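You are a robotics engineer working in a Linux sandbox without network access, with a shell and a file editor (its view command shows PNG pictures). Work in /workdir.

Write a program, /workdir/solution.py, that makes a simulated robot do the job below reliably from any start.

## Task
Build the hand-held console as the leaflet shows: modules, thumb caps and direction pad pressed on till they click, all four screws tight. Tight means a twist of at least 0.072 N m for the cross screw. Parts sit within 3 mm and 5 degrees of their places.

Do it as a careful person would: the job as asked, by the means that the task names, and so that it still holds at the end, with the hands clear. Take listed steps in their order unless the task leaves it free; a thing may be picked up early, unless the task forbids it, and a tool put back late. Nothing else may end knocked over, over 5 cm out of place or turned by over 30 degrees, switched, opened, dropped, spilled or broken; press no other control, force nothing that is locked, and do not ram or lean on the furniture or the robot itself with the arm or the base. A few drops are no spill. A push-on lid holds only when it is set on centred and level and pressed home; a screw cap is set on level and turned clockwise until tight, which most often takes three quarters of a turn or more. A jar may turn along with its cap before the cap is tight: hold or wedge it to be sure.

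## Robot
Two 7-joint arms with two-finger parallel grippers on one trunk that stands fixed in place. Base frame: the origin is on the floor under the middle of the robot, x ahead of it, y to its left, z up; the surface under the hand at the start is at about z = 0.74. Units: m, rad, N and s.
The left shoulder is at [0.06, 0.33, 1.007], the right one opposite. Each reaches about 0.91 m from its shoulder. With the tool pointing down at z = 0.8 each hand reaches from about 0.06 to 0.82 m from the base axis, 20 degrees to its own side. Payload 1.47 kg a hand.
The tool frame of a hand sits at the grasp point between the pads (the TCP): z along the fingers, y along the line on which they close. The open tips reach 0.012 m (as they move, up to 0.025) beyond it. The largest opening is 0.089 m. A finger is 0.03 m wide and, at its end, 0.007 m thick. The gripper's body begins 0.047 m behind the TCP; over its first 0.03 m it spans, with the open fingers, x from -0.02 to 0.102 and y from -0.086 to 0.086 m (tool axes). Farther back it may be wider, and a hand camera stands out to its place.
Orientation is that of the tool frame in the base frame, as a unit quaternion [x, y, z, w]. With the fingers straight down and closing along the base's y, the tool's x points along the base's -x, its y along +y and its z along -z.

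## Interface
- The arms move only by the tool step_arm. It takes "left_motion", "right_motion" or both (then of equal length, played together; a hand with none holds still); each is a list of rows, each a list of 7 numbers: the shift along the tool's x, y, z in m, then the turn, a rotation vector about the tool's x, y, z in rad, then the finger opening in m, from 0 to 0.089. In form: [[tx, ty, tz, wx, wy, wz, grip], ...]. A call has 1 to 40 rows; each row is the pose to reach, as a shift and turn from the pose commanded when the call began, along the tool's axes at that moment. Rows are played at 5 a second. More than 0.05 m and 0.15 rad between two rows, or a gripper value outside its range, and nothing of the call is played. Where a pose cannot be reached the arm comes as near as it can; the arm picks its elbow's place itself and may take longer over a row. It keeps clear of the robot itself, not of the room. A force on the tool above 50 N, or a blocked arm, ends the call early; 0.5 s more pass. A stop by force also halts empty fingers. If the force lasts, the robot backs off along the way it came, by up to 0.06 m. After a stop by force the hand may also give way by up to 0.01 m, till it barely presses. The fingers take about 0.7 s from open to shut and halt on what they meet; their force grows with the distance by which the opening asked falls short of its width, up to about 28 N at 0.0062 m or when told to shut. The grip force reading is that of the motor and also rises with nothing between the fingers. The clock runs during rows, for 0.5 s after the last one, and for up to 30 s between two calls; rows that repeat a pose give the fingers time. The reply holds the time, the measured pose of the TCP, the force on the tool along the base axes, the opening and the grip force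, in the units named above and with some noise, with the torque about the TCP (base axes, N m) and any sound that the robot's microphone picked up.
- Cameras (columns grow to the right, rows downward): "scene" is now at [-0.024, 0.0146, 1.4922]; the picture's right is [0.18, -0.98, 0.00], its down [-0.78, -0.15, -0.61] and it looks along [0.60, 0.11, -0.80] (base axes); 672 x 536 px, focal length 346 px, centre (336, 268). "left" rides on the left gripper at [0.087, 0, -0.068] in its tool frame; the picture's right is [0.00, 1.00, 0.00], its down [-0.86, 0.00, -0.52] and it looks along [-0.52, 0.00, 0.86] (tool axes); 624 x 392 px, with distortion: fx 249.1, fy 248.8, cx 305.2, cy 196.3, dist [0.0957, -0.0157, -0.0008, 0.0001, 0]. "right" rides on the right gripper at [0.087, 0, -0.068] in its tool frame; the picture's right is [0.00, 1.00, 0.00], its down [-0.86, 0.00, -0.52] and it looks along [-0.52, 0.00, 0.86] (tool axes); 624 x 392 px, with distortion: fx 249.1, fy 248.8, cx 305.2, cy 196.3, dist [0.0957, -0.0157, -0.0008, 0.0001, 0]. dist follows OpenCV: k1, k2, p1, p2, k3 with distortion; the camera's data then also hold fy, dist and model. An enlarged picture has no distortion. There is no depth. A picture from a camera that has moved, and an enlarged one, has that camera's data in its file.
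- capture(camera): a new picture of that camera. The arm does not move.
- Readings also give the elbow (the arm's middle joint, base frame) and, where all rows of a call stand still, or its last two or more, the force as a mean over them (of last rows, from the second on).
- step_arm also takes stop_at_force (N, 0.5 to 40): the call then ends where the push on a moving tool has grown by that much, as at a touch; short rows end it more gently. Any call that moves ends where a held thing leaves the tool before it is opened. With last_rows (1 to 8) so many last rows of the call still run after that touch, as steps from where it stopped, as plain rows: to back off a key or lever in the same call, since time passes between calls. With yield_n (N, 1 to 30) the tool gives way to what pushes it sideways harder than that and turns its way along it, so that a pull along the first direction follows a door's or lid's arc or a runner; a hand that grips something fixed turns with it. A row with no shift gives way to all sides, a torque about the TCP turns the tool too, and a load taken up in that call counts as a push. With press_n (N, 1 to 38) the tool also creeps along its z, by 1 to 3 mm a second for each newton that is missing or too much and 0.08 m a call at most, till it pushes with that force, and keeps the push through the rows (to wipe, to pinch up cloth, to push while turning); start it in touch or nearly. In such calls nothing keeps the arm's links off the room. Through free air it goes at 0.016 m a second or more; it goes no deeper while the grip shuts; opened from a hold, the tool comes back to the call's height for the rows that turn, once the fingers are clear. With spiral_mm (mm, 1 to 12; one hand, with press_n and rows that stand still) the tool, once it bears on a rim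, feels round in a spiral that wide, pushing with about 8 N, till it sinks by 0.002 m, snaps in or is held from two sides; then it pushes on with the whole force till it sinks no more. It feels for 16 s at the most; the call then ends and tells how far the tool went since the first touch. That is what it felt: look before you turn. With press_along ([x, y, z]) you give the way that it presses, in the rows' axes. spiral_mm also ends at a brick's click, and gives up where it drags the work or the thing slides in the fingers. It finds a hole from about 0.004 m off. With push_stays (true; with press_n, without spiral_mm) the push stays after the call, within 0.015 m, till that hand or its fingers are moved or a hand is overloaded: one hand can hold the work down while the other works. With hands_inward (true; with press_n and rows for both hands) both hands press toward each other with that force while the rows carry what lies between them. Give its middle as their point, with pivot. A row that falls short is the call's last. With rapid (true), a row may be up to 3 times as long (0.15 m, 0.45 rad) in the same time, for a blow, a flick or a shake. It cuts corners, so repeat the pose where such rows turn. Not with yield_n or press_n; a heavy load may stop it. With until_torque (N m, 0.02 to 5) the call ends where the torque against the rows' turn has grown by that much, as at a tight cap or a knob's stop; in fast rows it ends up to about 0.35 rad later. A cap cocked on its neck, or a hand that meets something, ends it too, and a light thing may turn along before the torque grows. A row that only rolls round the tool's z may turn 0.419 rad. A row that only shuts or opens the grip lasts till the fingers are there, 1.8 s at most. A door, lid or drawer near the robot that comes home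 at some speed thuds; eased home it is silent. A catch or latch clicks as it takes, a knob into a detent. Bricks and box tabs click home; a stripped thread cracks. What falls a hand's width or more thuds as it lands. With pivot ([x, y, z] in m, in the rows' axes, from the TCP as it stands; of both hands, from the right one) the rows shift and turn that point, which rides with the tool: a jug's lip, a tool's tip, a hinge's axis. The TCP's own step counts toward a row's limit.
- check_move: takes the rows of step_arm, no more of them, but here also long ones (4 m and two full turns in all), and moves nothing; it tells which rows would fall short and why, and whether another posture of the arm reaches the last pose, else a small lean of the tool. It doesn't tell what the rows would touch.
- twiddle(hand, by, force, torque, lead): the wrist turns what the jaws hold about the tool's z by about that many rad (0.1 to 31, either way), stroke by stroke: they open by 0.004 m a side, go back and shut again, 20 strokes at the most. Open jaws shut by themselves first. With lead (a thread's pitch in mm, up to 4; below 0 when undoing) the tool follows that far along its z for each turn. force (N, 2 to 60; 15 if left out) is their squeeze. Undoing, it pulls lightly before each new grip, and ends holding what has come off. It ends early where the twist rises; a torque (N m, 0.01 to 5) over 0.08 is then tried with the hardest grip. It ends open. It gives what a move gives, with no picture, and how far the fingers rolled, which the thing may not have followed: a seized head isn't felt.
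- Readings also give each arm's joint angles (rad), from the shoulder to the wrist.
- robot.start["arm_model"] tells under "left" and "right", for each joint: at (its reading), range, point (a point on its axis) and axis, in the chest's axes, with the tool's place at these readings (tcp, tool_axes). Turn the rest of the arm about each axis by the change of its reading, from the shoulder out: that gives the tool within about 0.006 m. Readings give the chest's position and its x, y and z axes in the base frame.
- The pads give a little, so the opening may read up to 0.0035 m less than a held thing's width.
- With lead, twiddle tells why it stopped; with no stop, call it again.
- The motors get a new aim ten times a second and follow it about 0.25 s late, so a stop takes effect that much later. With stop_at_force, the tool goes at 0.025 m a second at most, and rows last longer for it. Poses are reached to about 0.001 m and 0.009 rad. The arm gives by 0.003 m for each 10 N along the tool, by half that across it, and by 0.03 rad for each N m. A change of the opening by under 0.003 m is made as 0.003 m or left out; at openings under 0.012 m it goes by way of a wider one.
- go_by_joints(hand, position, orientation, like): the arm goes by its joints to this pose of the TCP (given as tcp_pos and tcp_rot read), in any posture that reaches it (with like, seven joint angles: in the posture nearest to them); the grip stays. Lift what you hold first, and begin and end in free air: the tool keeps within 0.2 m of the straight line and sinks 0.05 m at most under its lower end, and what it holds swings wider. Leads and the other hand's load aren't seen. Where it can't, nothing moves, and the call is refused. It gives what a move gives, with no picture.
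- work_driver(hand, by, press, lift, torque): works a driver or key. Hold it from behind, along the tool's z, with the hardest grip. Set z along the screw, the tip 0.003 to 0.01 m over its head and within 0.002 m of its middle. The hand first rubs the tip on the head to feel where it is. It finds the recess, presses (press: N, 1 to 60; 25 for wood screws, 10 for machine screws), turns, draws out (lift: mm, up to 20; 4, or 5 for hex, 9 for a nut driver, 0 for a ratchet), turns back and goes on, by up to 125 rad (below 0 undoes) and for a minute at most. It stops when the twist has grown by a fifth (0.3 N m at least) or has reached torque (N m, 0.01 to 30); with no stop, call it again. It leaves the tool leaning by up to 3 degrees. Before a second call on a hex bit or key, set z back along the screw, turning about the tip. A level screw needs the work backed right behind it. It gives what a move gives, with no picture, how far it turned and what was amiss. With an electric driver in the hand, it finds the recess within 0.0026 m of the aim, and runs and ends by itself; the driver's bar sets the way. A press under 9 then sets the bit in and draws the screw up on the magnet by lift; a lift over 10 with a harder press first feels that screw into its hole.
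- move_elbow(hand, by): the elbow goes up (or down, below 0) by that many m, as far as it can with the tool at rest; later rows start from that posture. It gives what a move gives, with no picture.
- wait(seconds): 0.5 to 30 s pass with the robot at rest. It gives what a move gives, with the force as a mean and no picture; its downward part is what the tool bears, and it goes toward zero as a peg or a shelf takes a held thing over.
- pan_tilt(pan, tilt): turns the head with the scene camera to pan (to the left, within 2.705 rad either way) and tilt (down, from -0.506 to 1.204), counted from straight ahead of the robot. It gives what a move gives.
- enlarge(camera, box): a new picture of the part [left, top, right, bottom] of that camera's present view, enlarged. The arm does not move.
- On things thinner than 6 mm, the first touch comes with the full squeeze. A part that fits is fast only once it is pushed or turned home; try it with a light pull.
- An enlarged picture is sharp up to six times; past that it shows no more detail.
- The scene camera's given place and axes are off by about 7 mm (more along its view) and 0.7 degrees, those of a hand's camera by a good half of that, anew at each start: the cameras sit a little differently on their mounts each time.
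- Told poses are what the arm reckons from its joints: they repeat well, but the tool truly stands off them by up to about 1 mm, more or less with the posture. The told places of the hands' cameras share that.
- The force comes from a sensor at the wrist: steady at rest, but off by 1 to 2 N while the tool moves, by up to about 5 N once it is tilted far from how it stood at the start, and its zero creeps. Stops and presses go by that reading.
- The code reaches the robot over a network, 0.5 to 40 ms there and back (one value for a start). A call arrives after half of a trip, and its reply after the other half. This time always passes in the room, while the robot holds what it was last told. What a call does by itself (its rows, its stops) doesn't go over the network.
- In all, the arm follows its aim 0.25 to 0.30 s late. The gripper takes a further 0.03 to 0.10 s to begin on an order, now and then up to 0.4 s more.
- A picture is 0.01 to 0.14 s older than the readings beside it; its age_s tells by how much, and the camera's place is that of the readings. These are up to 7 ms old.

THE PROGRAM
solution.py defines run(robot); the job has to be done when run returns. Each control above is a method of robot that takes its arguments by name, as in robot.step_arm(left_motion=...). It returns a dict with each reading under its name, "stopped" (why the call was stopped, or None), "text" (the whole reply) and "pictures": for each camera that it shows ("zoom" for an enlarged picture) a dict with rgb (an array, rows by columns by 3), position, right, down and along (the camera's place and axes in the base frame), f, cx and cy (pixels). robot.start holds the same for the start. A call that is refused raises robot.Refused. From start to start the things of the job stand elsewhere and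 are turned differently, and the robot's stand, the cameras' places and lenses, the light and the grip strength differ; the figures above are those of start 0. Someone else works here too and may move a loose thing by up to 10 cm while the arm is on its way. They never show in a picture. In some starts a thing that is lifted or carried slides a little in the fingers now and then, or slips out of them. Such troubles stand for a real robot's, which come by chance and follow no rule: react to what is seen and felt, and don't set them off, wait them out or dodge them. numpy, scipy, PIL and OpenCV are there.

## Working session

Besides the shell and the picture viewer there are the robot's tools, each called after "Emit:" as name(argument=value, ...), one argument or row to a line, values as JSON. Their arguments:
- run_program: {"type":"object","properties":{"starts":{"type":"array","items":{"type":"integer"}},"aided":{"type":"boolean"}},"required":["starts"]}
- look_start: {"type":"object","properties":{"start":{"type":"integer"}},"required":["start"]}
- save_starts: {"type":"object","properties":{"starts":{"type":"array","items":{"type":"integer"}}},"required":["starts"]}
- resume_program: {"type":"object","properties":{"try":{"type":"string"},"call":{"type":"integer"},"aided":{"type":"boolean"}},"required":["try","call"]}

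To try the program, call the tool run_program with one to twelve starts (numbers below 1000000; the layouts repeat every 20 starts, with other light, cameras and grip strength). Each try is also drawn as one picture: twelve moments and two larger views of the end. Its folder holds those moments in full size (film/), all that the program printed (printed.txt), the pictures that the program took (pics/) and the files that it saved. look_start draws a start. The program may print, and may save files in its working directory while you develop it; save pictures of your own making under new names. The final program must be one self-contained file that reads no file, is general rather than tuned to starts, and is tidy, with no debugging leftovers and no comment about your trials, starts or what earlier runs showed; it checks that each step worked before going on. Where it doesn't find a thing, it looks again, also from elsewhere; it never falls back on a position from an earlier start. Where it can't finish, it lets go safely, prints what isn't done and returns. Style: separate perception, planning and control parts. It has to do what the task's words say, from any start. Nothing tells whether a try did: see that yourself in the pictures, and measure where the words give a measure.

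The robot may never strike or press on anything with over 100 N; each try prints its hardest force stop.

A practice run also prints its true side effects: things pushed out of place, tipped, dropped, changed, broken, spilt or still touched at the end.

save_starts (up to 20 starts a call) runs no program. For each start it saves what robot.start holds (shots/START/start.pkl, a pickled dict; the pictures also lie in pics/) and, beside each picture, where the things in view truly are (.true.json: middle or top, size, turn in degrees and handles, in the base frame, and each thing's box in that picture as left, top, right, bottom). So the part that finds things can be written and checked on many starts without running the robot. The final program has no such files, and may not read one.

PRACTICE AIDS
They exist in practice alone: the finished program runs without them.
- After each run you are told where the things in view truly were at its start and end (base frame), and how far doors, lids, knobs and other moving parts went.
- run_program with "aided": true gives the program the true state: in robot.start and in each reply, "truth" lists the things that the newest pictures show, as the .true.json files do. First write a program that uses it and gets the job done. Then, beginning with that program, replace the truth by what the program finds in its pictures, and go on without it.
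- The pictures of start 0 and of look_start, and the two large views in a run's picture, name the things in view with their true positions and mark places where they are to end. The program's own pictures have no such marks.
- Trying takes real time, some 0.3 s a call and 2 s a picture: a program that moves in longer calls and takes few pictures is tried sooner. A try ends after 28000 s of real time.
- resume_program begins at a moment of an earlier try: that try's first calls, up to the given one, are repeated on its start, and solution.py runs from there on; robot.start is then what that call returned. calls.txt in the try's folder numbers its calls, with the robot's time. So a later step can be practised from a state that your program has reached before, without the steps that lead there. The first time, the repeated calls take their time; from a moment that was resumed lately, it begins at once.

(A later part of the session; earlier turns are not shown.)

```bash
cd /workdir; cat src/e_planning.py
```

```text
# ======================================================================== planning: arms and grips

DOWN = np.diag([1.0, -1.0, -1.0, 1.0])
CAMERA_LEAN = np.arctan2(0.5175, 0.8557)
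CAMERA = shift(0.087, 0, -0.068) @ turn_y(-CAMERA_LEAN) @ turn_z(np.pi / 2)
WIDE_OPEN = 0.089
SHOULDER_RADIUS = 0.165
BENCH = 0.74
ABOVE_ALL = BENCH + 0.066
BODY = np.array([(x, y, z) for x in (-0.025, 0.105) for y in (-0.086, 0, 0.086) for z in (-0.047, -0.08)]
                + [(0.125, y, z) for y in (-0.05, 0.05) for z in (-0.06, -0.12)]
                + [(x, y, z) for x in (-0.04, 0.04) for y in (-0.04, 0.04) for z in (-0.12, -0.18, -0.24, -0.3)])


def finger_points(width):
    """Points on the outside of both fingers, in the tool frame."""
    half, tip = width / 2, finger_reach(width)
    ends = [(x, y, 0.0 if abs(x) < 0.014 else -0.002) for x in np.linspace(-0.015, 0.015, 11) for y in (0, 0.0035, 0.007)]
    backs = [(x, 0.0145, z) for x in np.linspace(-0.0095, 0.0095, 5) for z in (-0.009, -0.02)]
    return np.array([(x, side * (half + y), tip + z) for x, y, z in ends + backs for side in (-1, 1)])


def corners_of(shape):
    return np.array(list(itertools.product((-0.5, 0.5), (-0.5, 0.5), (0, 1)))) * shape.size


def equivalents(shape, pose, steps=12):
    """The poses in which the part looks the same."""
    period = shape.period or 2 * np.pi / steps
    return [pose @ turn_z(k * period) for k in range(int(round(2 * np.pi / period)))]


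class Kinematics:
    """One arm's joints, from the model that the robot gives."""

    def __init__(self, model, chest):
        self.axes = unit(model["axis"]) @ chest[:3, :3].T
        self.points = apply(chest, model["point"])
        self.at = np.array(model["at"])
        self.low, self.high = np.array(model["range"]).T
        self.tool = chest @ frame(Rotation.from_matrix(np.array(model["tool_axes"]).T).as_matrix(), model["tcp"])
        self.shoulder = self.points[0]

    def forward(self, joints):
        """The tool's pose, and a point on each joint's axis with that axis."""
        rot, pos = np.eye(3), np.zeros(3)
        points, axes = np.empty((7, 3)), np.empty((7, 3))
        for k, (point, axis, angle) in enumerate(zip(self.points, self.axes, joints - self.at)):
            points[k], axes[k] = rot @ point + pos, rot @ axis
            rot = rot @ rotation(axis, angle)
            pos = points[k] - rot @ point
        return frame(rot, pos) @ self.tool, points, axes

    def seed(self, pose):
        wrist = pose[:3, 3] - 0.247 * pose[:3, 2] - self.shoulder
        joints = np.array([np.sign(self.axes[0, 2]) * np.arctan2(wrist[1], wrist[0]), 0.3, 0, 1.5, 0, 1.3, 0])
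        tool, _, axes = self.forward(joints)
        rest = tool[:3, :3].T @ pose[:3, :3]
        joints[6] = np.arctan2(rest[1, 0] - rest[0, 1], rest[0, 0] + rest[1, 1]) * np.sign(axes[6] @ tool[:3, 2])
        return joints

    def solve(self, pose, seed=None):
        """Joint angles for the pose, with the elbow up; None where there are none."""
        if np.linalg.norm(pose[:3, 3] - 0.2 * pose[:3, 2] - self.shoulder) > 0.79:
            return None
        joints = self.seed(pose) if seed is None else np.array(seed, float)
        for _ in range(50):
            tool, points, axes = self.forward(joints)
            miss = np.r_[pose[:3, 3] - tool[:3, 3], 0.3 * Rotation.from_matrix(pose[:3, :3] @ tool[:3, :3].T).as_rotvec(),
                         -0.004 * joints[2]]
            jacobian = np.vstack([np.cross(axes, tool[:3, 3] - points).T, 0.3 * axes.T, 0.004 * np.eye(7)[2]])
            change = np.linalg.solve(jacobian.T @ jacobian + 1e-5 * np.eye(7), jacobian.T @ miss)
            joints = wrap(joints + change * min(1.0, 0.4 / max(np.abs(change).max(), 1e-9)))
            joints[3] = np.clip(joints[3] % (2 * np.pi), 0.45, 3.3) if joints[3] < -2 else max(joints[3], 0.45)
            if np.abs(change).max() < 1e-3:
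                break
        within = np.all((joints > self.low + 0.03) & (joints < self.high - 0.03))
        return joints if within and np.linalg.norm(miss[:6]) < 1 * MM else None

    def strain(self, pose):
        """How awkward the pose is for the arm; infinite where it should not be tried."""
        joints = self.solve(pose)
        if joints is None:
            return np.inf
        room = np.minimum(joints - self.low, self.high - joints)
        if joints[3] < 0.6 or room.min() < 0.1 or self.forward(joints)[1][3:6, 2].min() < BENCH + 0.13:
            return np.inf
        return float(3 * np.clip(0.5 - room, 0, None).sum() + 3 * max(0.0, 1.0 - joints[3])
                     + 2 * max(0.0, 0.35 - abs(joints[5])) + 0.1 * abs(joints[6]) + 0.1 * abs(joints[4]))

    def route(self, start, goal, depth=3):
        """Postures between which joint motion keeps the tool near the straight line."""
        middle = self.forward((start + goal) / 2)[0]
        straight = (self.forward(start)[0][:3, 3] + self.forward(goal)[0][:3, 3]) / 2
        away = middle[:3, 3] - straight
        if depth and (np.linalg.norm(away) > 0.06 or away[2] < -0.008):
            via = self.solve(frame(middle[:3, :3], straight), (start + goal) / 2)
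            if via is not None:
                return self.route(start, via, depth - 1) + self.route(via, goal, depth - 1)
        return [goal]


class Room:
    """What the hands have to keep off: the bench and the leaflet at its back."""

    def __init__(self):
        self.foot, self.half_width = flat(0.78, 0.1, BENCH, 0), 2.0

    def gaps(self, points):
        """How far the points are in front of the leaflet's face, or beside it."""
        local = apply(inverse(self.foot @ turn_y(LEAFLET_LEAN)), points)
        return np.maximum(-local[..., 0], np.abs(local[..., 1]) - self.half_width)

    def gap(self, points):
        return float(self.gaps(points).min())

    def crowding(self, tool, width):
        """By how much the gripper at this pose comes nearer to the leaflet than it should; infinite on the bench."""
        body = apply(tool, BODY)
        if body[:, 2].min() < BENCH + 0.035:
            return np.inf
        return max(0.0, 0.008 - self.gap(body), 0.003 - self.gap(apply(tool, finger_points(width))))

    def admits(self, tool, width):
        return self.crowding(tool, width) == 0


class Grip:
    """A way to take a part: where the finger tips are in the part's frame, and how far apart.

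    At a yaw of zero the fingers close along the part's y. A lean turns the tool about that line, a roll across it.
    `edge` is how far from the middle of the fingers' ends the part is taken, `axle` the height of a lying round part.
    """

    def __init__(self, x, y, tips, yaw, width, play=12, edge=0, lean=0.0, roll=0.0, axle=None, risk=0.0):
        self.tips, self.width = tips * MM, width * MM
        self.opening = min(WIDE_OPEN, self.width + play * MM)
        self.slant = float(np.hypot(lean, roll))
        self.cost = risk + 2 * self.slant
        tool = (flat(x * MM, y * MM, 0, yaw) @ DOWN @ turn_y(lean) @ turn_x(roll)
                @ shift(-edge * MM, 0, -finger_reach(self.width)))
        lack = self.tips - apply(tool, np.r_[finger_points(self.width), finger_points(self.opening)])[:, 2].min()
        aside = 0.0 if axle is None else (axle * MM - lack) * np.tan(roll)
        self.tool = shift(z=lack) @ turn_z(yaw) @ shift(y=aside) @ turn_z(-yaw) @ tool

    def footprint(self):
        """Points of the part's frame that the fingers sweep or lean over, with a margin."""
        ys = np.linspace(self.width / 2, self.opening / 2 + 0.0095, 12)
        return apply(self.tool, [(x, side * y, finger_reach(self.width) - back) for x in np.linspace(-0.017, 0.017, 24)
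                                 for y in ys for side in (-1, 1) for back in (0, 0, 0.012)])


def either_way(x, y, tips, yaw, width, play=12, leans=(0,), rolls=(0,), edge=9):
    """A grip with the camera on one side or the other. A leaning one takes the part near the lower finger corner."""
    return [Grip(x, y, tips, yaw + turn, width, play, -edge * np.sign(lean), lean, roll)
            for turn in (0, np.pi) for lean in leans for roll in rolls]


def looking_at(point, distance, yaw, slant=0.0):
    """The tool's pose at which the camera has the point a little above the middle of its picture.

    Without a slant the camera is right over the point; with one it stands off to the tool's x.
    """
    rot = turn_z(yaw) @ DOWN @ turn_y(CAMERA_LEAN - 0.17 - slant)
    sight = (rot @ CAMERA)[:3, :3] @ [0, -np.sin(0.17), np.cos(0.17)]
    return frame(rot[:3, :3], np.asarray(point) - distance * sight - rot[:3, :3] @ CAMERA[:3, 3])


def spread_out(poses, count):
    """Some of the poses, as differently turned as can be."""
    turns = Rotation.from_matrix([pose[:3, :3] for pose in poses])
    axes = np.array([pose[:3, 2] for pose in poses])
    nearest, chosen = np.full(len(poses), np.inf), [0]
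    while len(chosen) < min(count, len(poses)):
        last = chosen[-1]
        other = (turns * turns[last].inv()).magnitude() + np.linalg.norm(axes - axes[last], axis=1)
        nearest = np.minimum(nearest, other)
        chosen.append(int(np.argmax(nearest)))
    return [poses[k] for k in chosen]


def free_places(survey, room, size, margin, yaws):
    """Level poses at which a thing of this size stands on bare bench, with the room left round each."""
    places = np.stack(np.meshgrid(np.arange(0.28, 0.68, 0.008), np.arange(-0.3, 0.45, 0.008)), axis=-1).reshape(-1, 2)
    radius = min(size[1] / 2, 0.014)
    xs, ys = (np.linspace(radius - s / 2, s / 2 - radius, int(s / 0.012) + 1) for s in size[:2])
    spots = np.array([(x, y, 0) for x in xs for y in ys])
    for yaw in yaws:
        spare = room[survey.plan.cells(places[:, None] + apply(turn_z(yaw), spots)[:, :2])].min(axis=1) - radius
        yield yaw, places[spare > margin], spare[spare > margin]


def relay_places(survey, shape, pose, shoulders):
    """Free places for a part that both hands reach, the best first."""
    room = survey.room(without=[(shape, pose)])
    found = []
    for yaw, places, spare in free_places(survey, room, shape.size, 0.012, np.radians(np.arange(0, 180, 30))):
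        reach = np.linalg.norm(places[:, None] - np.array(shoulders)[:, :2], axis=2)
        cost = (10 * np.clip(np.maximum(reach - 0.58, 0.36 - reach), 0, None).sum(axis=1)
                + 30 * np.clip(0.045 - spare, 0, None) + 0.5 * np.linalg.norm(places - pose[:2, 3], axis=1)
                + 20 * np.clip(survey.front_edge() + 0.06 + shape.radius / 2 - places[:, 0], 0, None))
        if len(places):
            found += [(cost.min(), flat(*places[np.argmin(cost)], survey.height, yaw + turn)) for turn in (0, np.pi)]
    return sorted(found, key=lambda entry: entry[0])


def work_spot(survey, seen_at, shoulders):
    """Where the back shell is best built on: within reach of the nearer hand for sure, and of both if possible."""
    room = survey.room(without=[(BACK, seen_at)])
    near, far = sorted(shoulders, key=lambda shoulder: np.linalg.norm(shoulder - seen_at[:3, 3]))
    best = np.inf, seen_at
    here = [(yaw_of(seen_at), seen_at[None, :2, 3], np.array([0.03]))]
    options = free_places(survey, room, BACK.size, 0.012, yaw_of(seen_at) + np.radians(np.arange(-90, 90, 10)))
    for moved, (yaw, places, spare) in enumerate(itertools.chain(here, options)):
        if not len(places):
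            continue
        corners, ends = (places[:, None] + apply(turn_z(yaw), points)[:, :2]
                         for points in (corners_of(BACK)[::2], [(-0.086, 0, 0), (0.086, 0, 0)]))
        first, second = np.linalg.norm(corners - near[:2], axis=2), np.linalg.norm(ends - far[:2], axis=2)
        cost = (40 * np.clip(np.maximum(first - 0.68, 0.29 - first), 0, None).max(axis=1)
                + np.clip(15 * np.maximum(second - 0.65, 0.33 - second).max(axis=1), 0, 0.9) + 0.5 * second.max(axis=1)
                + 20 * np.clip(survey.front_edge() + 0.05 - corners[..., 0].min(axis=1), 0, None)
                + 30 * np.clip(0.032 - spare, 0, None) + 0.05 * abs(wrap(yaw - yaw_of(seen_at))) + 0.1 * bool(moved))
        if cost.min() < best[0]:
            best = cost.min(), flat(*places[np.argmin(cost)], seen_at[2, 3], yaw)
    return best[1]

# ======================================================================== planning: the steps of the leaflet

QUARTER = np.pi / 2
LEANS = (0, 0.3, -0.3, 0.6, -0.6)


class Step:
    """One part and its seat in the console.

    `guide` is the fitted part that the seat belongs to, `entry` the height over the seat at which the part
    first meets it, and `slack` the height up to which a part that has come to rest counts as gone in. A part that
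    clicks home has a `crown`, the point on its top where it may be pressed, and the `forces` that it takes while
    it is held.
    """

    def __init__(self, shape, seat, guide, grips, entry, slack=2.0, crown=None, forces=()):
        self.shape, self.seat, self.guide, self.grips = shape, shift(*np.array(seat) * MM), guide, grips
        self.entry, self.slack, self.forces = entry * MM, slack * MM, forces
        self.crown = None if crown is None else np.array(crown) * MM

    def seats(self):
        """The poses in the console that the part may be brought to."""
        return [seat @ inverse(self.shape.own) for seat in equivalents(self.shape.body, self.seat, 24)]


def two_ways(tips, along_y, along_x, **slants):
    return either_way(0, 0, tips, 0, along_y, **slants) + either_way(0, 0, tips, QUARTER, along_x, **slants)


def screw_grips(leans, turns=(0,), skews=(0,)):
    """Grips on a lying screw's head, near a finger corner. Fingers that come askew turn the screw as they close."""
    grips = []
    for turn, skew, lean in itertools.product(turns, skews, leans):
        tips, edge = (-0.2, 3 / np.tan(2 * lean) - 14.5 * np.sign(lean)) if lean else (0.9, -11.5)
        grips += [Grip(0, 0, tips, turn + skew, 9, 10 - 16 * abs(roll) + 4 * abs(skew), edge, lean, roll, 4.7, 2 * abs(skew))
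                  for roll in ((0,) if skew else (0, 0.12, -0.12))]
    return grips


INNER_STEPS = [
    *(Step(SPEAKER, (x, -31, 3), BACK, [Grip(0, 0, 3.8, 0, 28)], 4) for x in (-57.5, 57.5)),
    Step(BATTERY, (0, 7, 3), BACK, two_ways(3.8, 36, 60), 4),
    Step(BOARD, (0, 4, 13), BACK, either_way(86, -16, 15, QUARTER, 28.6), 7),
    Step(AMPLIFIER, (33.15, 4, 15.8), BOARD, either_way(-6, 0, 2.5, 0, 34), 6, 8, (0, 3, 14.4), (10,)),
    Step(PROCESSOR, (-23.75, 4, 15.8), BOARD, either_way(0, 0, 2.5, 0, 40), 6, 8, (0, 0, 14.6), (10,)),
    Step(SCREEN, (0, 4, 31.5), BOARD, either_way(0, 0, 1, 0, 58), 5),
    Step(FRONT, (0, 0, 14), BACK, either_way(0, -39, 21.5, 0, 32, 16), 26, 4.5),
]
SCREW_STEPS = [Step(LYING_SCREW, (x, y, 47.5), FRONT, screw_grips([0]), 4, 2.6) for x, y in SCREW_HOLES]
OUTER_STEPS = [
    Step(PAD, (-86, -12, 35.3), FRONT, [Grip(0, 0, 9, 0, 27)], 7, 3.5, (0, 0, 14), (10, 19)),
    *(Step(CAP, (x, 23, 36), FRONT, [Grip(0, 0, 10.5, 0, 19)], 9, 4, (0, 0, 15), (6, 11)) for x in (-86, 86)),
]
LOOSE_GRIPS = {
    BACK: either_way(0, -53.5, 4.5, 0, 3, 20) + either_way(0, 53.5, 4.5, 0, 3, 14),
    SPEAKER: [Grip(0, 0, 1.5, 0, 28, edge=-9 * np.sign(lean), lean=lean) for lean in LEANS],
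    BATTERY: two_ways(1.5, 36, 60, leans=LEANS),
    BOARD: [grip for yaw in (QUARTER, QUARTER - 0.7, QUARTER + 0.7)
            for grip in either_way(86, -16, 15, yaw, 28.6, leans=LEANS, edge=4)],
    AMPLIFIER: two_ways(1.5, 34, 24, leans=LEANS),
    PROCESSOR: two_ways(1.5, 40, 40, leans=LEANS),
    SCREEN: either_way(0, 0, 1, 0, 58, leans=LEANS, edge=13),
    FRONT: either_way(0, -39, 12, 0, 32, 16, leans=LEANS) + either_way(0, 43, 12, 0, 24, 16, leans=LEANS),
    PAD: [Grip(0, 0, 6, 0, 27, edge=-9 * np.sign(lean), lean=lean) for lean in LEANS],
    CAP: [Grip(0, 0, 6, 0, 19, edge=-9 * np.sign(lean), lean=lean) for lean in LEANS],
    LYING_SCREW: screw_grips(LEANS + (0.8, -0.8), (0, np.pi), (0, 0.45, -0.45, 0.85, -0.85)),
    LYING_DRIVER: [Grip(15, 0, 2 - 3 * abs(roll), 0, 27, 12 - 10 * abs(roll), roll=roll, axle=12.3)
                   for roll in (0, 0.15, -0.15, 0.27, -0.27, 0.38, -0.38)],
}
PLATE = 42 * MM
FROM_BEHIND = shift(z=74.5 * MM) @ turn_x(np.pi)
HANDLE_WIDTH, SHANK_WIDTH = 32 * MM, 6 * MM


def tip_of(load):
    """The held screwdriver's tip in the tool frame."""
    return apply(load.hold @ LYING_DRIVER.own, (0, 0, DRIVER_TIP))


class Console:
    """Where the console stands and what has been fitted so far."""

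    def __init__(self):
        self.pose = None
        self.fitted = []

    def blockers(self, but=None):
        return [(shape.solids, self.pose @ seat) for shape, seat in self.fitted if shape is not but]

    def pose_of(self, part):
        return self.pose @ next(seat for shape, seat in self.fitted if shape is part)

    def top_shell(self):
        return FRONT if any(shape is FRONT for shape, _ in self.fitted) else BACK

    def correct(self, part, seen_at):
        self.pose = seen_at @ inverse(self.pose_of(part)) @ self.pose


class Way:
    """A way to move a part: by which hand and grip, from which of its like poses, to where and at what cost."""

    def __init__(self, cost=np.inf, hand=None, grip=None, start=None, goal=None):
        self.cost, self.hand, self.grip, self.start, self.goal = cost, hand, grip, start, goal


def cheapest(ways):
    return min(ways, key=lambda way: way.cost, default=Way())


class Planner:
    """Chooses hands, grips and places to look from."""

    def __init__(self, hands, room, console):
        self.hands, self.room, self.console = hands, room, console
        self.failed_grasps = []

    def viewpoint(self, point, distance, hands):
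        """A hand and a pose from which its camera looks down on the point."""
        ways = []
        for hand in hands:
            outward = np.arctan2(*(point - hand.arm.shoulder)[1::-1])
            far = 3 * np.linalg.norm(point - hand.arm.shoulder) + 0.2 * hand.parked
            for turn, slant in itertools.product((0, -0.7, 0.7, -1.5, 1.5, 3), (0, -0.3, 0.3, -0.6)):
                pose = hand.raised(looking_at(point, distance, outward + turn, slant))
                if self.room.admits(pose, WIDE_OPEN):
                    ways.append(Way(hand.arm.strain(pose) + far + 2 * abs(slant) + 0.05 * abs(turn), hand, goal=pose))
                    if ways[-1].cost < far + 0.25:
                        break
        return cheapest(ways)

    def calibration_poses(self, hand, pose):
        """Poses from which the hand's camera sees a shell from many sides."""
        poses = [hand.raised(looking_at(apply(pose, (x, 0, 0)), distance, yaw, slant))
                 for x, distance, slant in ((0, 0.2, 0), (0.04, 0.21, 0.37), (-0.04, 0.21, 0.37), (0, 0.24, -0.35))
                 for yaw in np.radians([0, 45, -45, 90, -90, 135, -135, 180])]
        poses = [p for p in poses if self.room.admits(p, WIDE_OPEN) and hand.arm.strain(p) < 1.5]
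        return sorted(spread_out(poses, 7), key=lambda p: hand.arm.solve(p)[6]) if poses else []

    def first_within_reach(self, hand, poses):
        """The first of the poses that the hand can take over the things on the bench, or else the last."""
        poses = [hand.raised(pose) for pose in poses]
        return next((p for p in poses if self.room.admits(p, hand.opening) and hand.arm.strain(p) < 3), poses[-1])

    def tool_cost(self, hand, tool, grip):
        crowding = self.room.crowding(tool, grip.opening)
        cost = np.inf if crowding > 0.008 else hand.arm.strain(tool)
        return cost if np.isinf(cost) else 600 * crowding + max(cost, hand.arm.strain(shift(z=0.07) @ tool))

    def pick_cost(self, hand, pose, grip, clutter):
        tool = pose @ grip.tool
        cost = self.tool_cost(hand, tool, grip) + grip.cost
        if clutter is not None and pose[2, 3] + grip.tips < BENCH + 0.02:
            cost += 200 * max(0.0, clutter.share(apply(pose, grip.footprint())) - 0.004)
        alike = [apart(tool, failed) < 0.015 and abs(tool[:3, 1] @ failed[:3, 1]) > 0.9 for failed in self.failed_grasps]
        return cost + 2 * sum(alike)

    def seat_cost(self, hand, seat, grip):
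        fingers = apply(seat @ grip.tool, finger_points(grip.width + 6 * MM))
        room = min(clearance(fingers + [0, 0, 1.5 * MM], *blocker) for blocker in self.console.blockers())
        return self.tool_cost(hand, seat @ grip.tool, grip) + 1000 * max(0.0, 2 * MM - room)

    def bench_cost(self, hand, place, grip):
        return self.tool_cost(hand, place @ grip.tool, grip)

    def choose(self, found, goals, grips, cost_there, hands=None):
        """The cheapest way from where the part lies to one of the goals, which come with a cost each."""
        ways = []
        for hand, grip in itertools.product(hands or self.hands, grips):
            here = cheapest(Way(self.pick_cost(hand, pose, grip, found.clutter), start=pose)
                            for pose in equivalents(found.shape, found.pose))
            if here.cost < cheapest(ways).cost:
                there = cheapest(Way(cost + cost_there(hand, goal, grip), goal=goal) for cost, goal in goals)
                ways.append(Way(here.cost + there.cost + 0.1 * hand.parked, hand, grip, here.start, there.goal))
        return cheapest(ways)

    def to_seat(self, step, found):
        seats = [(0, self.console.pose @ seat) for seat in step.seats()]
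        return self.choose(found, seats, step.grips, self.seat_cost)

    def bench_goals(self, shape, pose, survey):
        """Free places for the part that both hands reach, each with a cost."""
        places = relay_places(survey, shape, pose, [hand.arm.shoulder for hand in self.hands])
        if shape.period == 0 and places:
            return [(places[0][0], place) for place in equivalents(shape, places[0][1])]
        return places

    def to_relay(self, step, found, survey):
        """The way to a free place on the bench from which the part is easily fitted."""
        goals = [(cost + self.to_seat(step, Found(found.shape, place)).cost, place)
                 for cost, place in self.bench_goals(found.shape, found.pose, survey)]
        return self.choose(found, [goal for goal in goals if np.isfinite(goal[0])], LOOSE_GRIPS[found.shape],
                           self.bench_cost)

    def aside(self, hand, survey):
        """Where the hand can lay down what it holds."""
        load = hand.load
        way = cheapest(Way(cost + self.bench_cost(hand, place, load.grip), goal=place)
                       for cost, place in self.bench_goals(load.shape, load.source, survey))
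        return load.source if np.isinf(way.cost) else way.goal

    def upright(self, hand, point, tip):
        """The tool's pose, pointing down, that has the tip of what it holds at the point."""
        outward = np.arctan2(*(point - hand.arm.shoulder)[1::-1])
        poses = [flat(*point, outward + turn) @ DOWN @ shift(*-tip) for turn in (0, 0.8, -0.8)]
        return cheapest(Way(hand.arm.strain(pose), goal=pose) for pose in poses)

    def driving_hand(self):
        """The hand that best reaches all four screws with the screwdriver."""
        tip = apply(inverse(FROM_BEHIND), (0, 0, DRIVER_TIP))
        points = [apply(self.console.pose @ step.seat, (0, 0, 0.03)) for step in SCREW_STEPS]
        return cheapest(Way(sum(min(50, self.upright(hand, point, tip).cost) for point in points)
                            - 2 * np.sign(hand.arm.shoulder[1]), hand) for hand in self.hands).hand

    def meeting(self, side_hand, rear_hand, beside):
        """Where the screwdriver is held for the hand that takes it by the neck and the one that takes it from behind."""
        ways = []
        toward = np.sign(rear_hand.arm.shoulder[1])
        for x, y, turn, rise, spin in itertools.product((0.4, 0.48), (-0.07, 0, 0.07), (0, 0.4, -0.4), (0.7, 1.0), (0, 0.5, -0.5)):
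            pose = flat(x, y, BENCH + 0.19, toward * QUARTER + turn) @ turn_y(QUARTER - rise) @ turn_z(spin)
            cost = sum(hand.arm.strain(pose @ tool @ shift(z=-back))
                       for hand, tool in ((side_hand, beside), (rear_hand, FROM_BEHIND)) for back in (0, 0.1))
            ways.append(Way(cost + abs(spin) + abs(turn), goal=pose))
        return cheapest(ways).goal
```

```bash
cd /workdir; cat src/f_control.py; cat dev/harness.py dev/m1.py mk lg
```

```text
# ======================================================================== control

DRIVING_TORQUE, PROOF_TORQUE = 0.12, 0.11


class Setback(Exception):
    """Something did not go as planned; the step may be tried again."""


class Slip(Setback):
    """A part has left the fingers at about this pose."""

    def __init__(self, shape, pose):
        super().__init__(f"the {shape.name} slipped out of the fingers")
        self.shape, self.pose = shape, pose


class Camera:
    """Takes enlarged pictures of the place that matters."""

    def __init__(self, robot, name, picture):
        self.robot, self.name = robot, name
        self.focal = float(picture["f"])
        self.centre = np.array([picture["cx"], picture["cy"]])
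        self.size = np.array(picture["rgb"].shape[1::-1], float)

    def boxes(self, pose, points, pixel, most):
        """At most so many boxes that cover the points, as near to the wanted pixel size as that allows."""
        local = apply(inverse(pose), points)
        local = local[local[:, 2] > 0.03]
        if not len(local):
            return []
        spots = local[:, :2] / local[:, 2:] * self.focal + self.centre
        low, high = (np.clip(corner, 0, self.size) for corner in (spots.min(axis=0), spots.max(axis=0)))
        zoom = np.clip(np.median(local[:, 2]) / (self.focal * pixel), 1, 6)
        while True:
            side = self.size / zoom
            counts = np.maximum(np.ceil((high - low - 0.05 * side) / (0.95 * side)), 1).astype(int)
            if counts.prod() <= most or zoom == 1:
                break
            zoom = max(1, zoom * 0.95)
        starts = [np.clip(np.linspace(a, b - s, n) if n > 1 else [(a + b - s) / 2], 0, limit - s)
                  for a, b, s, n, limit in zip(low, high, side, counts, self.size)]
        return [[float(v) for v in (x, y, x + side[0], y + side[1])] for y in starts[1] for x in starts[0]]

    def pictures(self, pose, points, pixel, most):
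        return [self.robot.enlarge(camera=self.name, box=box)["pictures"]["zoom"]
                for box in self.boxes(pose, points, pixel, most)]


class Hand:
    """One arm with its gripper and camera. Its pose is reckoned in the same frame as its pictures."""

    def __init__(self, robot, side, room):
        start = robot.start
        self.robot, self.side, self.room = robot, side, room
        self.arm = Kinematics(start["arm_model"][side], frame(np.array(start["chest axes"]).T, start["chest position"]))
        self.camera = Camera(robot, side, start["pictures"][side])
        self.mount, self.calibrated = np.eye(4), False
        self.bias = np.eye(4)
        self.bench = BENCH
        self.parked = False
        self.load = None
        self.snaps = 0
        self.note(start)
        self.opening = self.width

    def note(self, reply):
        def reading(name):
            return reply[f"{self.side}_{name}"]
        self.reading = frame(Rotation.from_quat(reading("tcp_rot")).as_matrix(), reading("tcp_pos"))
        self.joints = np.array(reading("joint angles"))
        self.force, self.moment = np.array(reading("force")), np.array(reading("moment"))
        self.width = float(reading("grip_width"))
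        self.stopped, self.text = reply.get("stopped"), reply.get("text", "")
        self.snaps += any("snap" in line for line in self.text.splitlines() if line.startswith("heard"))

    @property
    def pose(self):
        return frame(self.bias[:3, :3] @ self.reading[:3, :3], self.reading[:3, 3] + self.bias[:3, 3])

    def photograph(self, points, pixel=0.15 * MM, most=1):
        pictures = self.camera.pictures(self.pose @ CAMERA @ self.mount, points, pixel, most)
        views = [View(picture, self.mount) for picture in pictures]
        if not views:
            raise Setback("the place is out of the camera's sight")
        tool = views[0].told @ inverse(CAMERA)
        self.bias = frame(tool[:3, :3] @ self.reading[:3, :3].T, tool[:3, 3] - self.reading[:3, 3])
        for view in views:
            view.covers = [(gripper_solids(self.width), tool)]
        return views

    def outline(self):
        """Points on the gripper and on what it holds, in the tool frame."""
        points = np.r_[BODY, finger_points(max(self.opening, self.width))]
        return points if self.load is None else np.r_[points, apply(self.load.hold, corners_of(self.load.shape))]

    def check_load(self):
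        if self.load is not None and (self.width < self.load.width - 3.5 * MM or "left the" in (self.stopped or "")):
            load, self.load = self.load, None
            raise Slip(load.shape, self.pose @ load.hold)

    def play(self, steps, openings=None, **options):
        """Plays rows, each a shift and turn from the present pose."""
        openings = openings or [self.opening] * len(steps)
        rows = [[*map(float, step), float(opening)] for step, opening in zip(steps, openings)]
        self.parked = False
        self.note(self.robot.step_arm(**{f"{self.side}_motion": rows}, **options))
        self.check_load()

    def rest(self):
        """Stands still for a moment, which gives a steady force reading."""
        self.play([np.zeros(6)] * 2)
        return self.force

    def glide(self, target, pace=0.02, **options):
        """Goes straight to the target, by at most `pace` in a row. Tells whether it came there unstopped."""
        while True:
            way = untwist(inverse(self.pose) @ target)
            count = int(max(1, np.ceil(np.linalg.norm(way[:3]) / pace), np.ceil(np.linalg.norm(way[3:]) / 0.12)))
            self.play([way * (k + 1) / count for k in range(min(count, 40))], **options)
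            if self.stopped or count <= 40:
                return not self.stopped

    def settle(self, target, points=((0, 0, 0.025),), tolerance=0.35 * MM):
        """Corrects the pose until the given points of the tool are over their places.

        The arm does not answer to very small changes, so each correction is made as a little hop.
        """
        for _ in range(3):
            miss = apply(target, points) - apply(self.pose, points)
            if np.linalg.norm(miss[:, :2], axis=1).max() < tolerance and np.abs(miss[:, 2]).max() < 2 * tolerance:
                break
            self.play([untwist(inverse(self.pose) @ pose) for pose in (shift(z=2.6 * MM) @ target, target)])
            if self.stopped:
                raise Setback("the hand met something")

    def set_fingers(self, opening):
        self.opening = float(np.clip(opening, 0, WIDE_OPEN))
        self.play([np.zeros(6)] * 2)

    def close_on(self, width):
        """Closes by small steps, so that a light part is not flicked away, and then squeezes."""
        steps = np.arange(self.opening - 3.1 * MM, max(width, 12 * MM), -3.1 * MM)
        self.opening = max(0.0, width - 8 * MM)
        self.play([np.zeros(6)] * (len(steps) + 2), [*steps, self.opening, self.opening])

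    def raised(self, pose):
        """The pose, lifted until the fingers and their load pass over everything on the bench."""
        return shift(z=max(0.0, ABOVE_ALL - apply(pose, self.outline())[:, 2].min())) @ pose

    def rise(self):
        above = self.raised(self.pose)
        if above[2, 3] - self.pose[2, 3] > 0.004:
            self.glide(above, 0.015)

    def course(self, goal):
        """Postures that lead to the goal clear of the leaflet and of the things on the bench."""
        points, courses = self.outline(), []
        for back, up in ((0, 0), (0, 0.03), (0.05, 0), (0, 0.07), (0.1, 0), (0.06, 0.07), (0.16, 0.03), (0.12, 0.12)):
            stations = [shift(-back * (pose[0, 3] > 0.5), 0, up) @ pose
                        for pose in (self.pose, goal) if up or (back and pose[0, 3] > 0.5)]
            postures = [self.joints]
            for station in stations + [goal]:
                joints = self.arm.solve(station)
                postures += [] if joints is None else self.arm.route(postures[-1], joints)
            if joints is None:
                raise Setback("the arm does not reach there")
            swept = [apply(self.arm.forward(a + (b - a) * s)[0], points)
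                     for a, b in zip(postures, postures[1:]) for s in np.linspace(0, 1, 9)]
            gaps, heights = [self.room.gap(at) for at in swept], [at[:, 2].min() for at in swept]
            lack = max(min(0.02, gaps[0] - 0.002, gaps[-1] - 0.002) - min(gaps),
                       min(ABOVE_ALL, heights[0], heights[-1]) - 0.009 - min(heights))
            courses.append((lack, postures[1:]))
            if lack < 0:
                break
        return min(courses, key=lambda entry: entry[0])[1]

    def swing(self, goal):
        """Goes by the joints to a pose in free air."""
        postures = self.course(goal)
        self.parked = False
        for joints in postures:
            pose = goal if joints is postures[-1] else self.arm.forward(joints)[0]
            quaternion = Rotation.from_matrix(self.bias[:3, :3].T @ pose[:3, :3]).as_quat()
            try:
                self.note(self.robot.go_by_joints(hand=self.side, position=(pose[:3, 3] - self.bias[:3, 3]).tolist(),
                                                  orientation=quaternion.tolist(), like=joints.tolist()))
            except self.robot.Refused:
                self.glide(pose, 0.03, stop_at_force=10)
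                if np.linalg.norm(self.pose[:3, 3] - pose[:3, 3]) > 0.005:
                    raise Setback("the arm finds no way there") from None
            self.check_load()
            if self.stopped:
                raise Setback(f"the arm was stopped ({self.stopped})")

    def travel(self, target):
        """Rises, crosses over to the target and comes down to it."""
        self.rise()
        above = self.raised(target)
        way = untwist(inverse(self.pose) @ above)
        if np.linalg.norm(way[:3]) < 0.13 and np.linalg.norm(way[3:]) < 0.4:
            self.glide(above, 0.03)
        else:
            self.swing(above)
        if above[2, 3] - target[2, 3] > 1 * MM and not self.glide(target, 0.01, stop_at_force=5):
            raise Setback("the hand met something on its way down")

    def park(self):
        """Takes the arm out of the other's way and out of the head camera's sight."""
        if not self.parked:
            side = np.sign(self.arm.shoulder[1])
            place = (0.2, side * 0.68, 1.0) if self.load is None else (0.45, side * 0.6, 0.98)
            self.travel(flat(*place, side * 1.2) @ DOWN)
            self.parked = True

    def feel_down(self, distance, force=3.0, pace=0.6 * MM):
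        """Goes down slowly until it touches. Tells whether it did."""
        return not self.glide(shift(z=-distance) @ self.pose, pace, stop_at_force=force)

    def press(self, forces):
        """Pushes along the tool, harder each time until something snaps, and eases off. Tells whether it snapped."""
        snaps = self.snaps
        for force in forces:
            self.play([np.zeros(6)] * 7, press_n=force, yield_n=1)
            if self.snaps > snaps:
                break
        for lighter in (25, 15, 8, 3, 1):
            if lighter < force:
                self.play([np.zeros(6)] * 5, press_n=lighter, yield_n=1)
        return self.snaps > snaps

    def work_driver(self):
        """Drives the screw under the screwdriver's tip. Tells whether it ended on a rising twist."""
        for _ in range(3):
            self.note(self.robot.work_driver(hand=self.side, by=60, press=10, lift=4, torque=DRIVING_TORQUE))
            self.check_load()
            if self.stopped:
                break
        return "twist" in (self.stopped or "")

    def bears_twist(self, tip):
        """Turns the pressed screwdriver on by little steps. Tells whether the screw holds against the proof torque."""
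        self.play([np.zeros(6)] * 8, press_n=10)
        idle, turned = self.moment[2], 0.0
        while self.moment[2] - idle < PROOF_TORQUE and turned < 0.4:
            self.play([np.r_[0, 0, 0, 0, 0, 0.018]] * 4, press_n=10, pivot=tip.tolist())
            turned += 0.018
        held = self.moment[2] - idle >= PROOF_TORQUE
        self.play([np.r_[0, 0, -2.5 * MM, 0, 0, -0.02]] * 2, pivot=tip.tolist())
        return held

    def withdraw(self):
        """Draws straight back from what the fingers have let go of, and rises."""
        self.glide(self.pose @ shift(z=-0.012), 3 * MM)
        self.rise()

    def let_go(self, opening):
        self.load = None
        self.set_fingers(opening)


class Load:
    """A part between the fingers: its pose in the tool frame, the opening that it gives, and how it was taken."""

    def __init__(self, shape, hold, width, grip=None, source=None):
        self.shape, self.hold, self.width, self.grip, self.source = shape, hold, width, grip, source


# ---------------- dev harness
import sys, glob, pickle, time, traceback, os, re
np.set_printoptions(precision=2, suppress=True, linewidth=220)
_LOG = open('log.txt', 'w', buffering=1)
_print = print
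def print(*a):
    _print(*a, file=_LOG)
    if not str(a[0]).startswith(('short by', 'seated')): _SAID.append(' '.join(map(str, a)))
_SAID = []
def log(*a): _print(*a, file=_LOG)
def fmt(X): return '(%.1f %.1f %.1f yaw %.1f tilt %.1f)' % (*(X[:3, 3] * 1e3), np.degrees(yaw_of(X)), np.degrees(tilt_of(X)))
SHAPES = {s.name + ('*' if isinstance(s, Turned) else ''): s for s in globals().values() if isinstance(s, Shape)}
class Spy:
    def __init__(s, r, n=0): s.r = r; s.n = n; s.start = r.start; s.Refused = r.Refused; s.t = time.time(); s.truth = {}; s.pics = 0
    def __getattr__(s, name):
        f = getattr(s.r, name)
        def call(**k):
            t = time.time()
            try: o = f(**k)
            except s.Refused as e: log('  REFUSED', name, e); s.n += COUNT_REFUSED; raise
            s.n += 1
            for x in o.get('truth', []) or []: s.truth.setdefault(x['name'], []).append(x)
            if name in ('enlarge', 'capture'):
                for p in o['pictures'].values(): p['n'] = s.n
                return o
            side = k.get('hand') or ('left' if 'left_motion' in k else 'right')
            rows = k.get(side + '_motion'); rest = {a: b for a, b in k.items() if not a.endswith('motion') and a not in ('hand', 'position', 'orientation', 'like')}
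            extra = ' | '.join(l for l in o['text'].split('\n') if l.strip() and not re.match(r'(time|left_|right_|chest|head pan|truth|left joints allow|right joints allow)', l))
            R = Rotation.from_quat(o[side + '_tcp_rot']).as_matrix()
            log('  #%d t%.0f r%.1f %s %s' % (s.n, o['time'], time.time() - t, name[:4], side[0]), '%dx%s' % (len(rows), np.array(rows[-1]) * 1e3) if rows else np.array(o[side + '_joint angles']), rest or '',
                'p', np.array(o[side + '_tcp_pos']) * 1e3, 'F', np.array(o[side + '_force']), 'M', np.array(o[side + '_moment']) * 1e3, 'w%.1f g%.0f' % (o[side + '_grip_width'] * 1e3, o[side + '_grasp_force']), extra[:400], 'STOP:' + o['stopped'] if o.get('stopped') else '')
            return o
        return call
COUNT_REFUSED = 1
_view = View.__init__
def _vinit(s, picture, *a, **k): _view(s, picture, *a, **k); s.n = picture.get('n', 0); s.picture = picture
View.__init__ = _vinit
_FITS = []
_T0 = time.time()
def _show(x): return x.name if isinstance(x, Shape) else x.side if isinstance(x, Hand) else x.shape.name if isinstance(x, (Step, Found)) else fmt(x) if getattr(x, 'shape', 0) == (4, 4) else ('way %.2f %s' % (x.cost, x.hand.side if x.hand else '') + (' w%.0f slant %.2f' % (x.grip.width * 1e3, x.grip.slant) if x.grip else '') + (' to ' + fmt(x.goal) if x.goal is not None else '')) if isinstance(x, Way) else ''
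def _wrap(C, name):
    f = getattr(C, name)
    def g(s, *a, **k):
        if C is not Planner: log('>', name, *map(_show, a), '[%.0fs]' % (time.time() - _T0))
        r = f(s, *a, **k)
        if C is Planner and getattr(a[1], 'clutter', 0) is not None: log('>', name, _show(r))
        return r
    setattr(C, name, g)
for _C in (Workshop, Lookout, Handler, Fitter, Fastener):
    for _n in [n for n in vars(_C) if n[0] != '_' and n not in ('use', 'photograph_seat', 'holder', 'tip_height', 'persist', 'tasks', 'hover_over') and not n.startswith('sight') and callable(getattr(_C, n))]: _wrap(_C, _n)
_wrap(Planner, 'to_seat'); _wrap(Planner, 'to_relay')
_depth = [0]
def _spyfit(name):
    f = globals()[name]
    def g(shape, *a, **k):
        _depth[0] += 1
        try: r = f(shape, *a, **k)
        finally: _depth[0] -= 1
        if _depth[0] == 0:
            views = next(x for x in a if isinstance(x, list) and x and isinstance(x[0], View))
            rating, res = (r[0] if r else (0, None)) if isinstance(r, list) else r if isinstance(r, tuple) else (-1, r)
            if res is not None and len(views[0].covers):
                log('   ', name, shape.name, [v.n for v in views], fmt(res.pose), 'q%.2f s%.0f' % (res.quality, res.support), 'rating %.2f' % rating if rating >= 0 else '',
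                    'moved', untwist(inverse(a[1]) @ res.pose @ inverse(a[0])) * 1e3 if name == 'held_fit' else untwist(inverse(a[0]) @ res.pose) * 1e3 if getattr(a[0], 'shape', 0) == (4, 4) else '')
                if len(views[0].covers): _FITS.append((name, [n for n, x in SHAPES.items() if x is shape][0], res.pose, a[0] if getattr(a[0], 'shape', 0) == (4, 4) else None, [(v.n, {k: x for k, x in v.picture.items() if k != 'rgb'}, v.mount, v.covers) for v in views]))
        return r
    globals()[name] = g
for _n in ('fit', 'settle_fit', 'track', 'best_turn', 'recognise', 'held_fit', 'seated_fit'): _spyfit(_n)
_bf = blade_fit
def blade_fit(pose, views, doubt, swinging):
    _depth[0] += 1
    try: r = _bf(pose, views, doubt, swinging)
    finally: _depth[0] -= 1
    log('    blade_fit', [v.n for v in views], 'q%.2f c%.2f' % (r.quality, tip_contrast(r.pose, views)), 'tip moved', apply(inverse(pose) @ r.pose, (0, 0, DRIVER_TIP)) * 1e3 + [0, 0, 103.3])
    _FITS.append(('blade', 'blade*', r.pose, pose, [(v.n, {k: x for k, x in v.picture.items() if k != 'rgb'}, v.mount, v.covers) for v in views]))
    return r
_cm = camera_mount
def camera_mount(s):
    r = _cm(s); log('    mount', untwist(r[0]) * 1e3, fmt(r[1]), np.array(r[2]) * 1e3); return r
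_hm = head_mount
def head_mount(l):
    r = _hm(l); log('    head', untwist(r) * 1e3, len(l)); return r
class _P(pickle.Pickler):
    def persistent_id(s, o):
        if isinstance(o, Spy): return ('robot',)
        if isinstance(o, Shape): return ('shape', [n for n, x in SHAPES.items() if x is o][0])
        if isinstance(o, Survey): return ('survey', [v.picture for v in o.views], o.views[0].mount)
        if isinstance(o, type) and o.__name__ in globals() and globals()[o.__name__] is o and o.__module__ == Workshop.__module__: return ('class', o.__name__)
def checkpoint(shop, tag):
    with open('ck_%s.pkl' % tag, 'wb') as f: _P(f).dump((shop.robot.n, shop))
    log('CHECKPOINT', tag, 'call', shop.robot.n)
def restore(robot, path):
    spy = Spy(robot)
    class U(pickle.Unpickler):
        def persistent_load(s, p):
            return spy if p[0] == 'robot' else SHAPES[p[1]] if p[0] == 'shape' else globals()[p[1]] if p[0] == 'class' else Survey([View(x, *p[2:]) for x in p[1]], BENCH)
    spy.n, shop = U(open(path, 'rb')).load()
    return shop
def resume(robot, path, n=None):
    shop = restore(robot, glob.glob('/workdir/runs/' + path)[0])
    if n: shop.robot.n = n
    if not hasattr(shop, 'handler'):
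        shop.handler = Handler(shop.planner, shop.lookout)
        shop.fitter = Fitter(shop.console, shop.planner, shop.lookout, shop.handler)
        shop.fastener = Fastener(shop.hands, shop.console, shop.planner, shop.lookout, shop.handler)
    if not hasattr(shop.lookout, 'landmarks'): shop.lookout.landmarks = []; shop.lookout.room.half_width = 0.225
    if 'left_tcp_pos' in robot.start:
        for h in shop.hands: h.note(robot.start)
    return shop
def go(shop, first=0, last=99):
    for k, (name, action, arguments) in list(enumerate(shop.tasks()))[first:last + 1]:
        log('TASK', k, name)
        if not shop.persist(action, arguments): print('FAILED', k, name); break
        checkpoint(shop, k)
    else: print('DONE')
    if last == 99: shop.stand_down()
def run(robot):
    try: main(robot)
    except Exception: log(traceback.format_exc()); _SAID.append(" < ".join(f.name for f in traceback.extract_tb(sys.exc_info()[2])[::-1] if f.name != "g") + " " + repr(sys.exc_info()[1]))
    pickle.dump(_FITS, open('fits.pkl', 'wb'))
    _print('\n'.join(_SAID)[-1500:])
def main(robot):
    go(Workshop(Spy(robot)))
#!/bin/bash
cd /workdir
if [ -n "$1" ]; then cat src/*.py dev/harness.py dev/$1.py > solution.py; else cat src/*.py > solution.py; fi
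python3 -m py_compile solution.py && (python3 -m pyflakes solution.py 2>/dev/null | grep -v redefinition | head)
#!/bin/bash
# lg RUN [pattern-from] [n] : brief log without robot calls
f=$(ls -d runs/$1*)/log.txt
grep -v '^  #' $f | grep -v '^> \(offer\|lower\|candidates\|fetch\|take_from\)' | sed 's/ tilt 0.0//; s/  */ /g' | awk -v p="${2:-.}" '$0~p{f=1} f' | head -${3:-60} | cut -c1-${4:-170}
```

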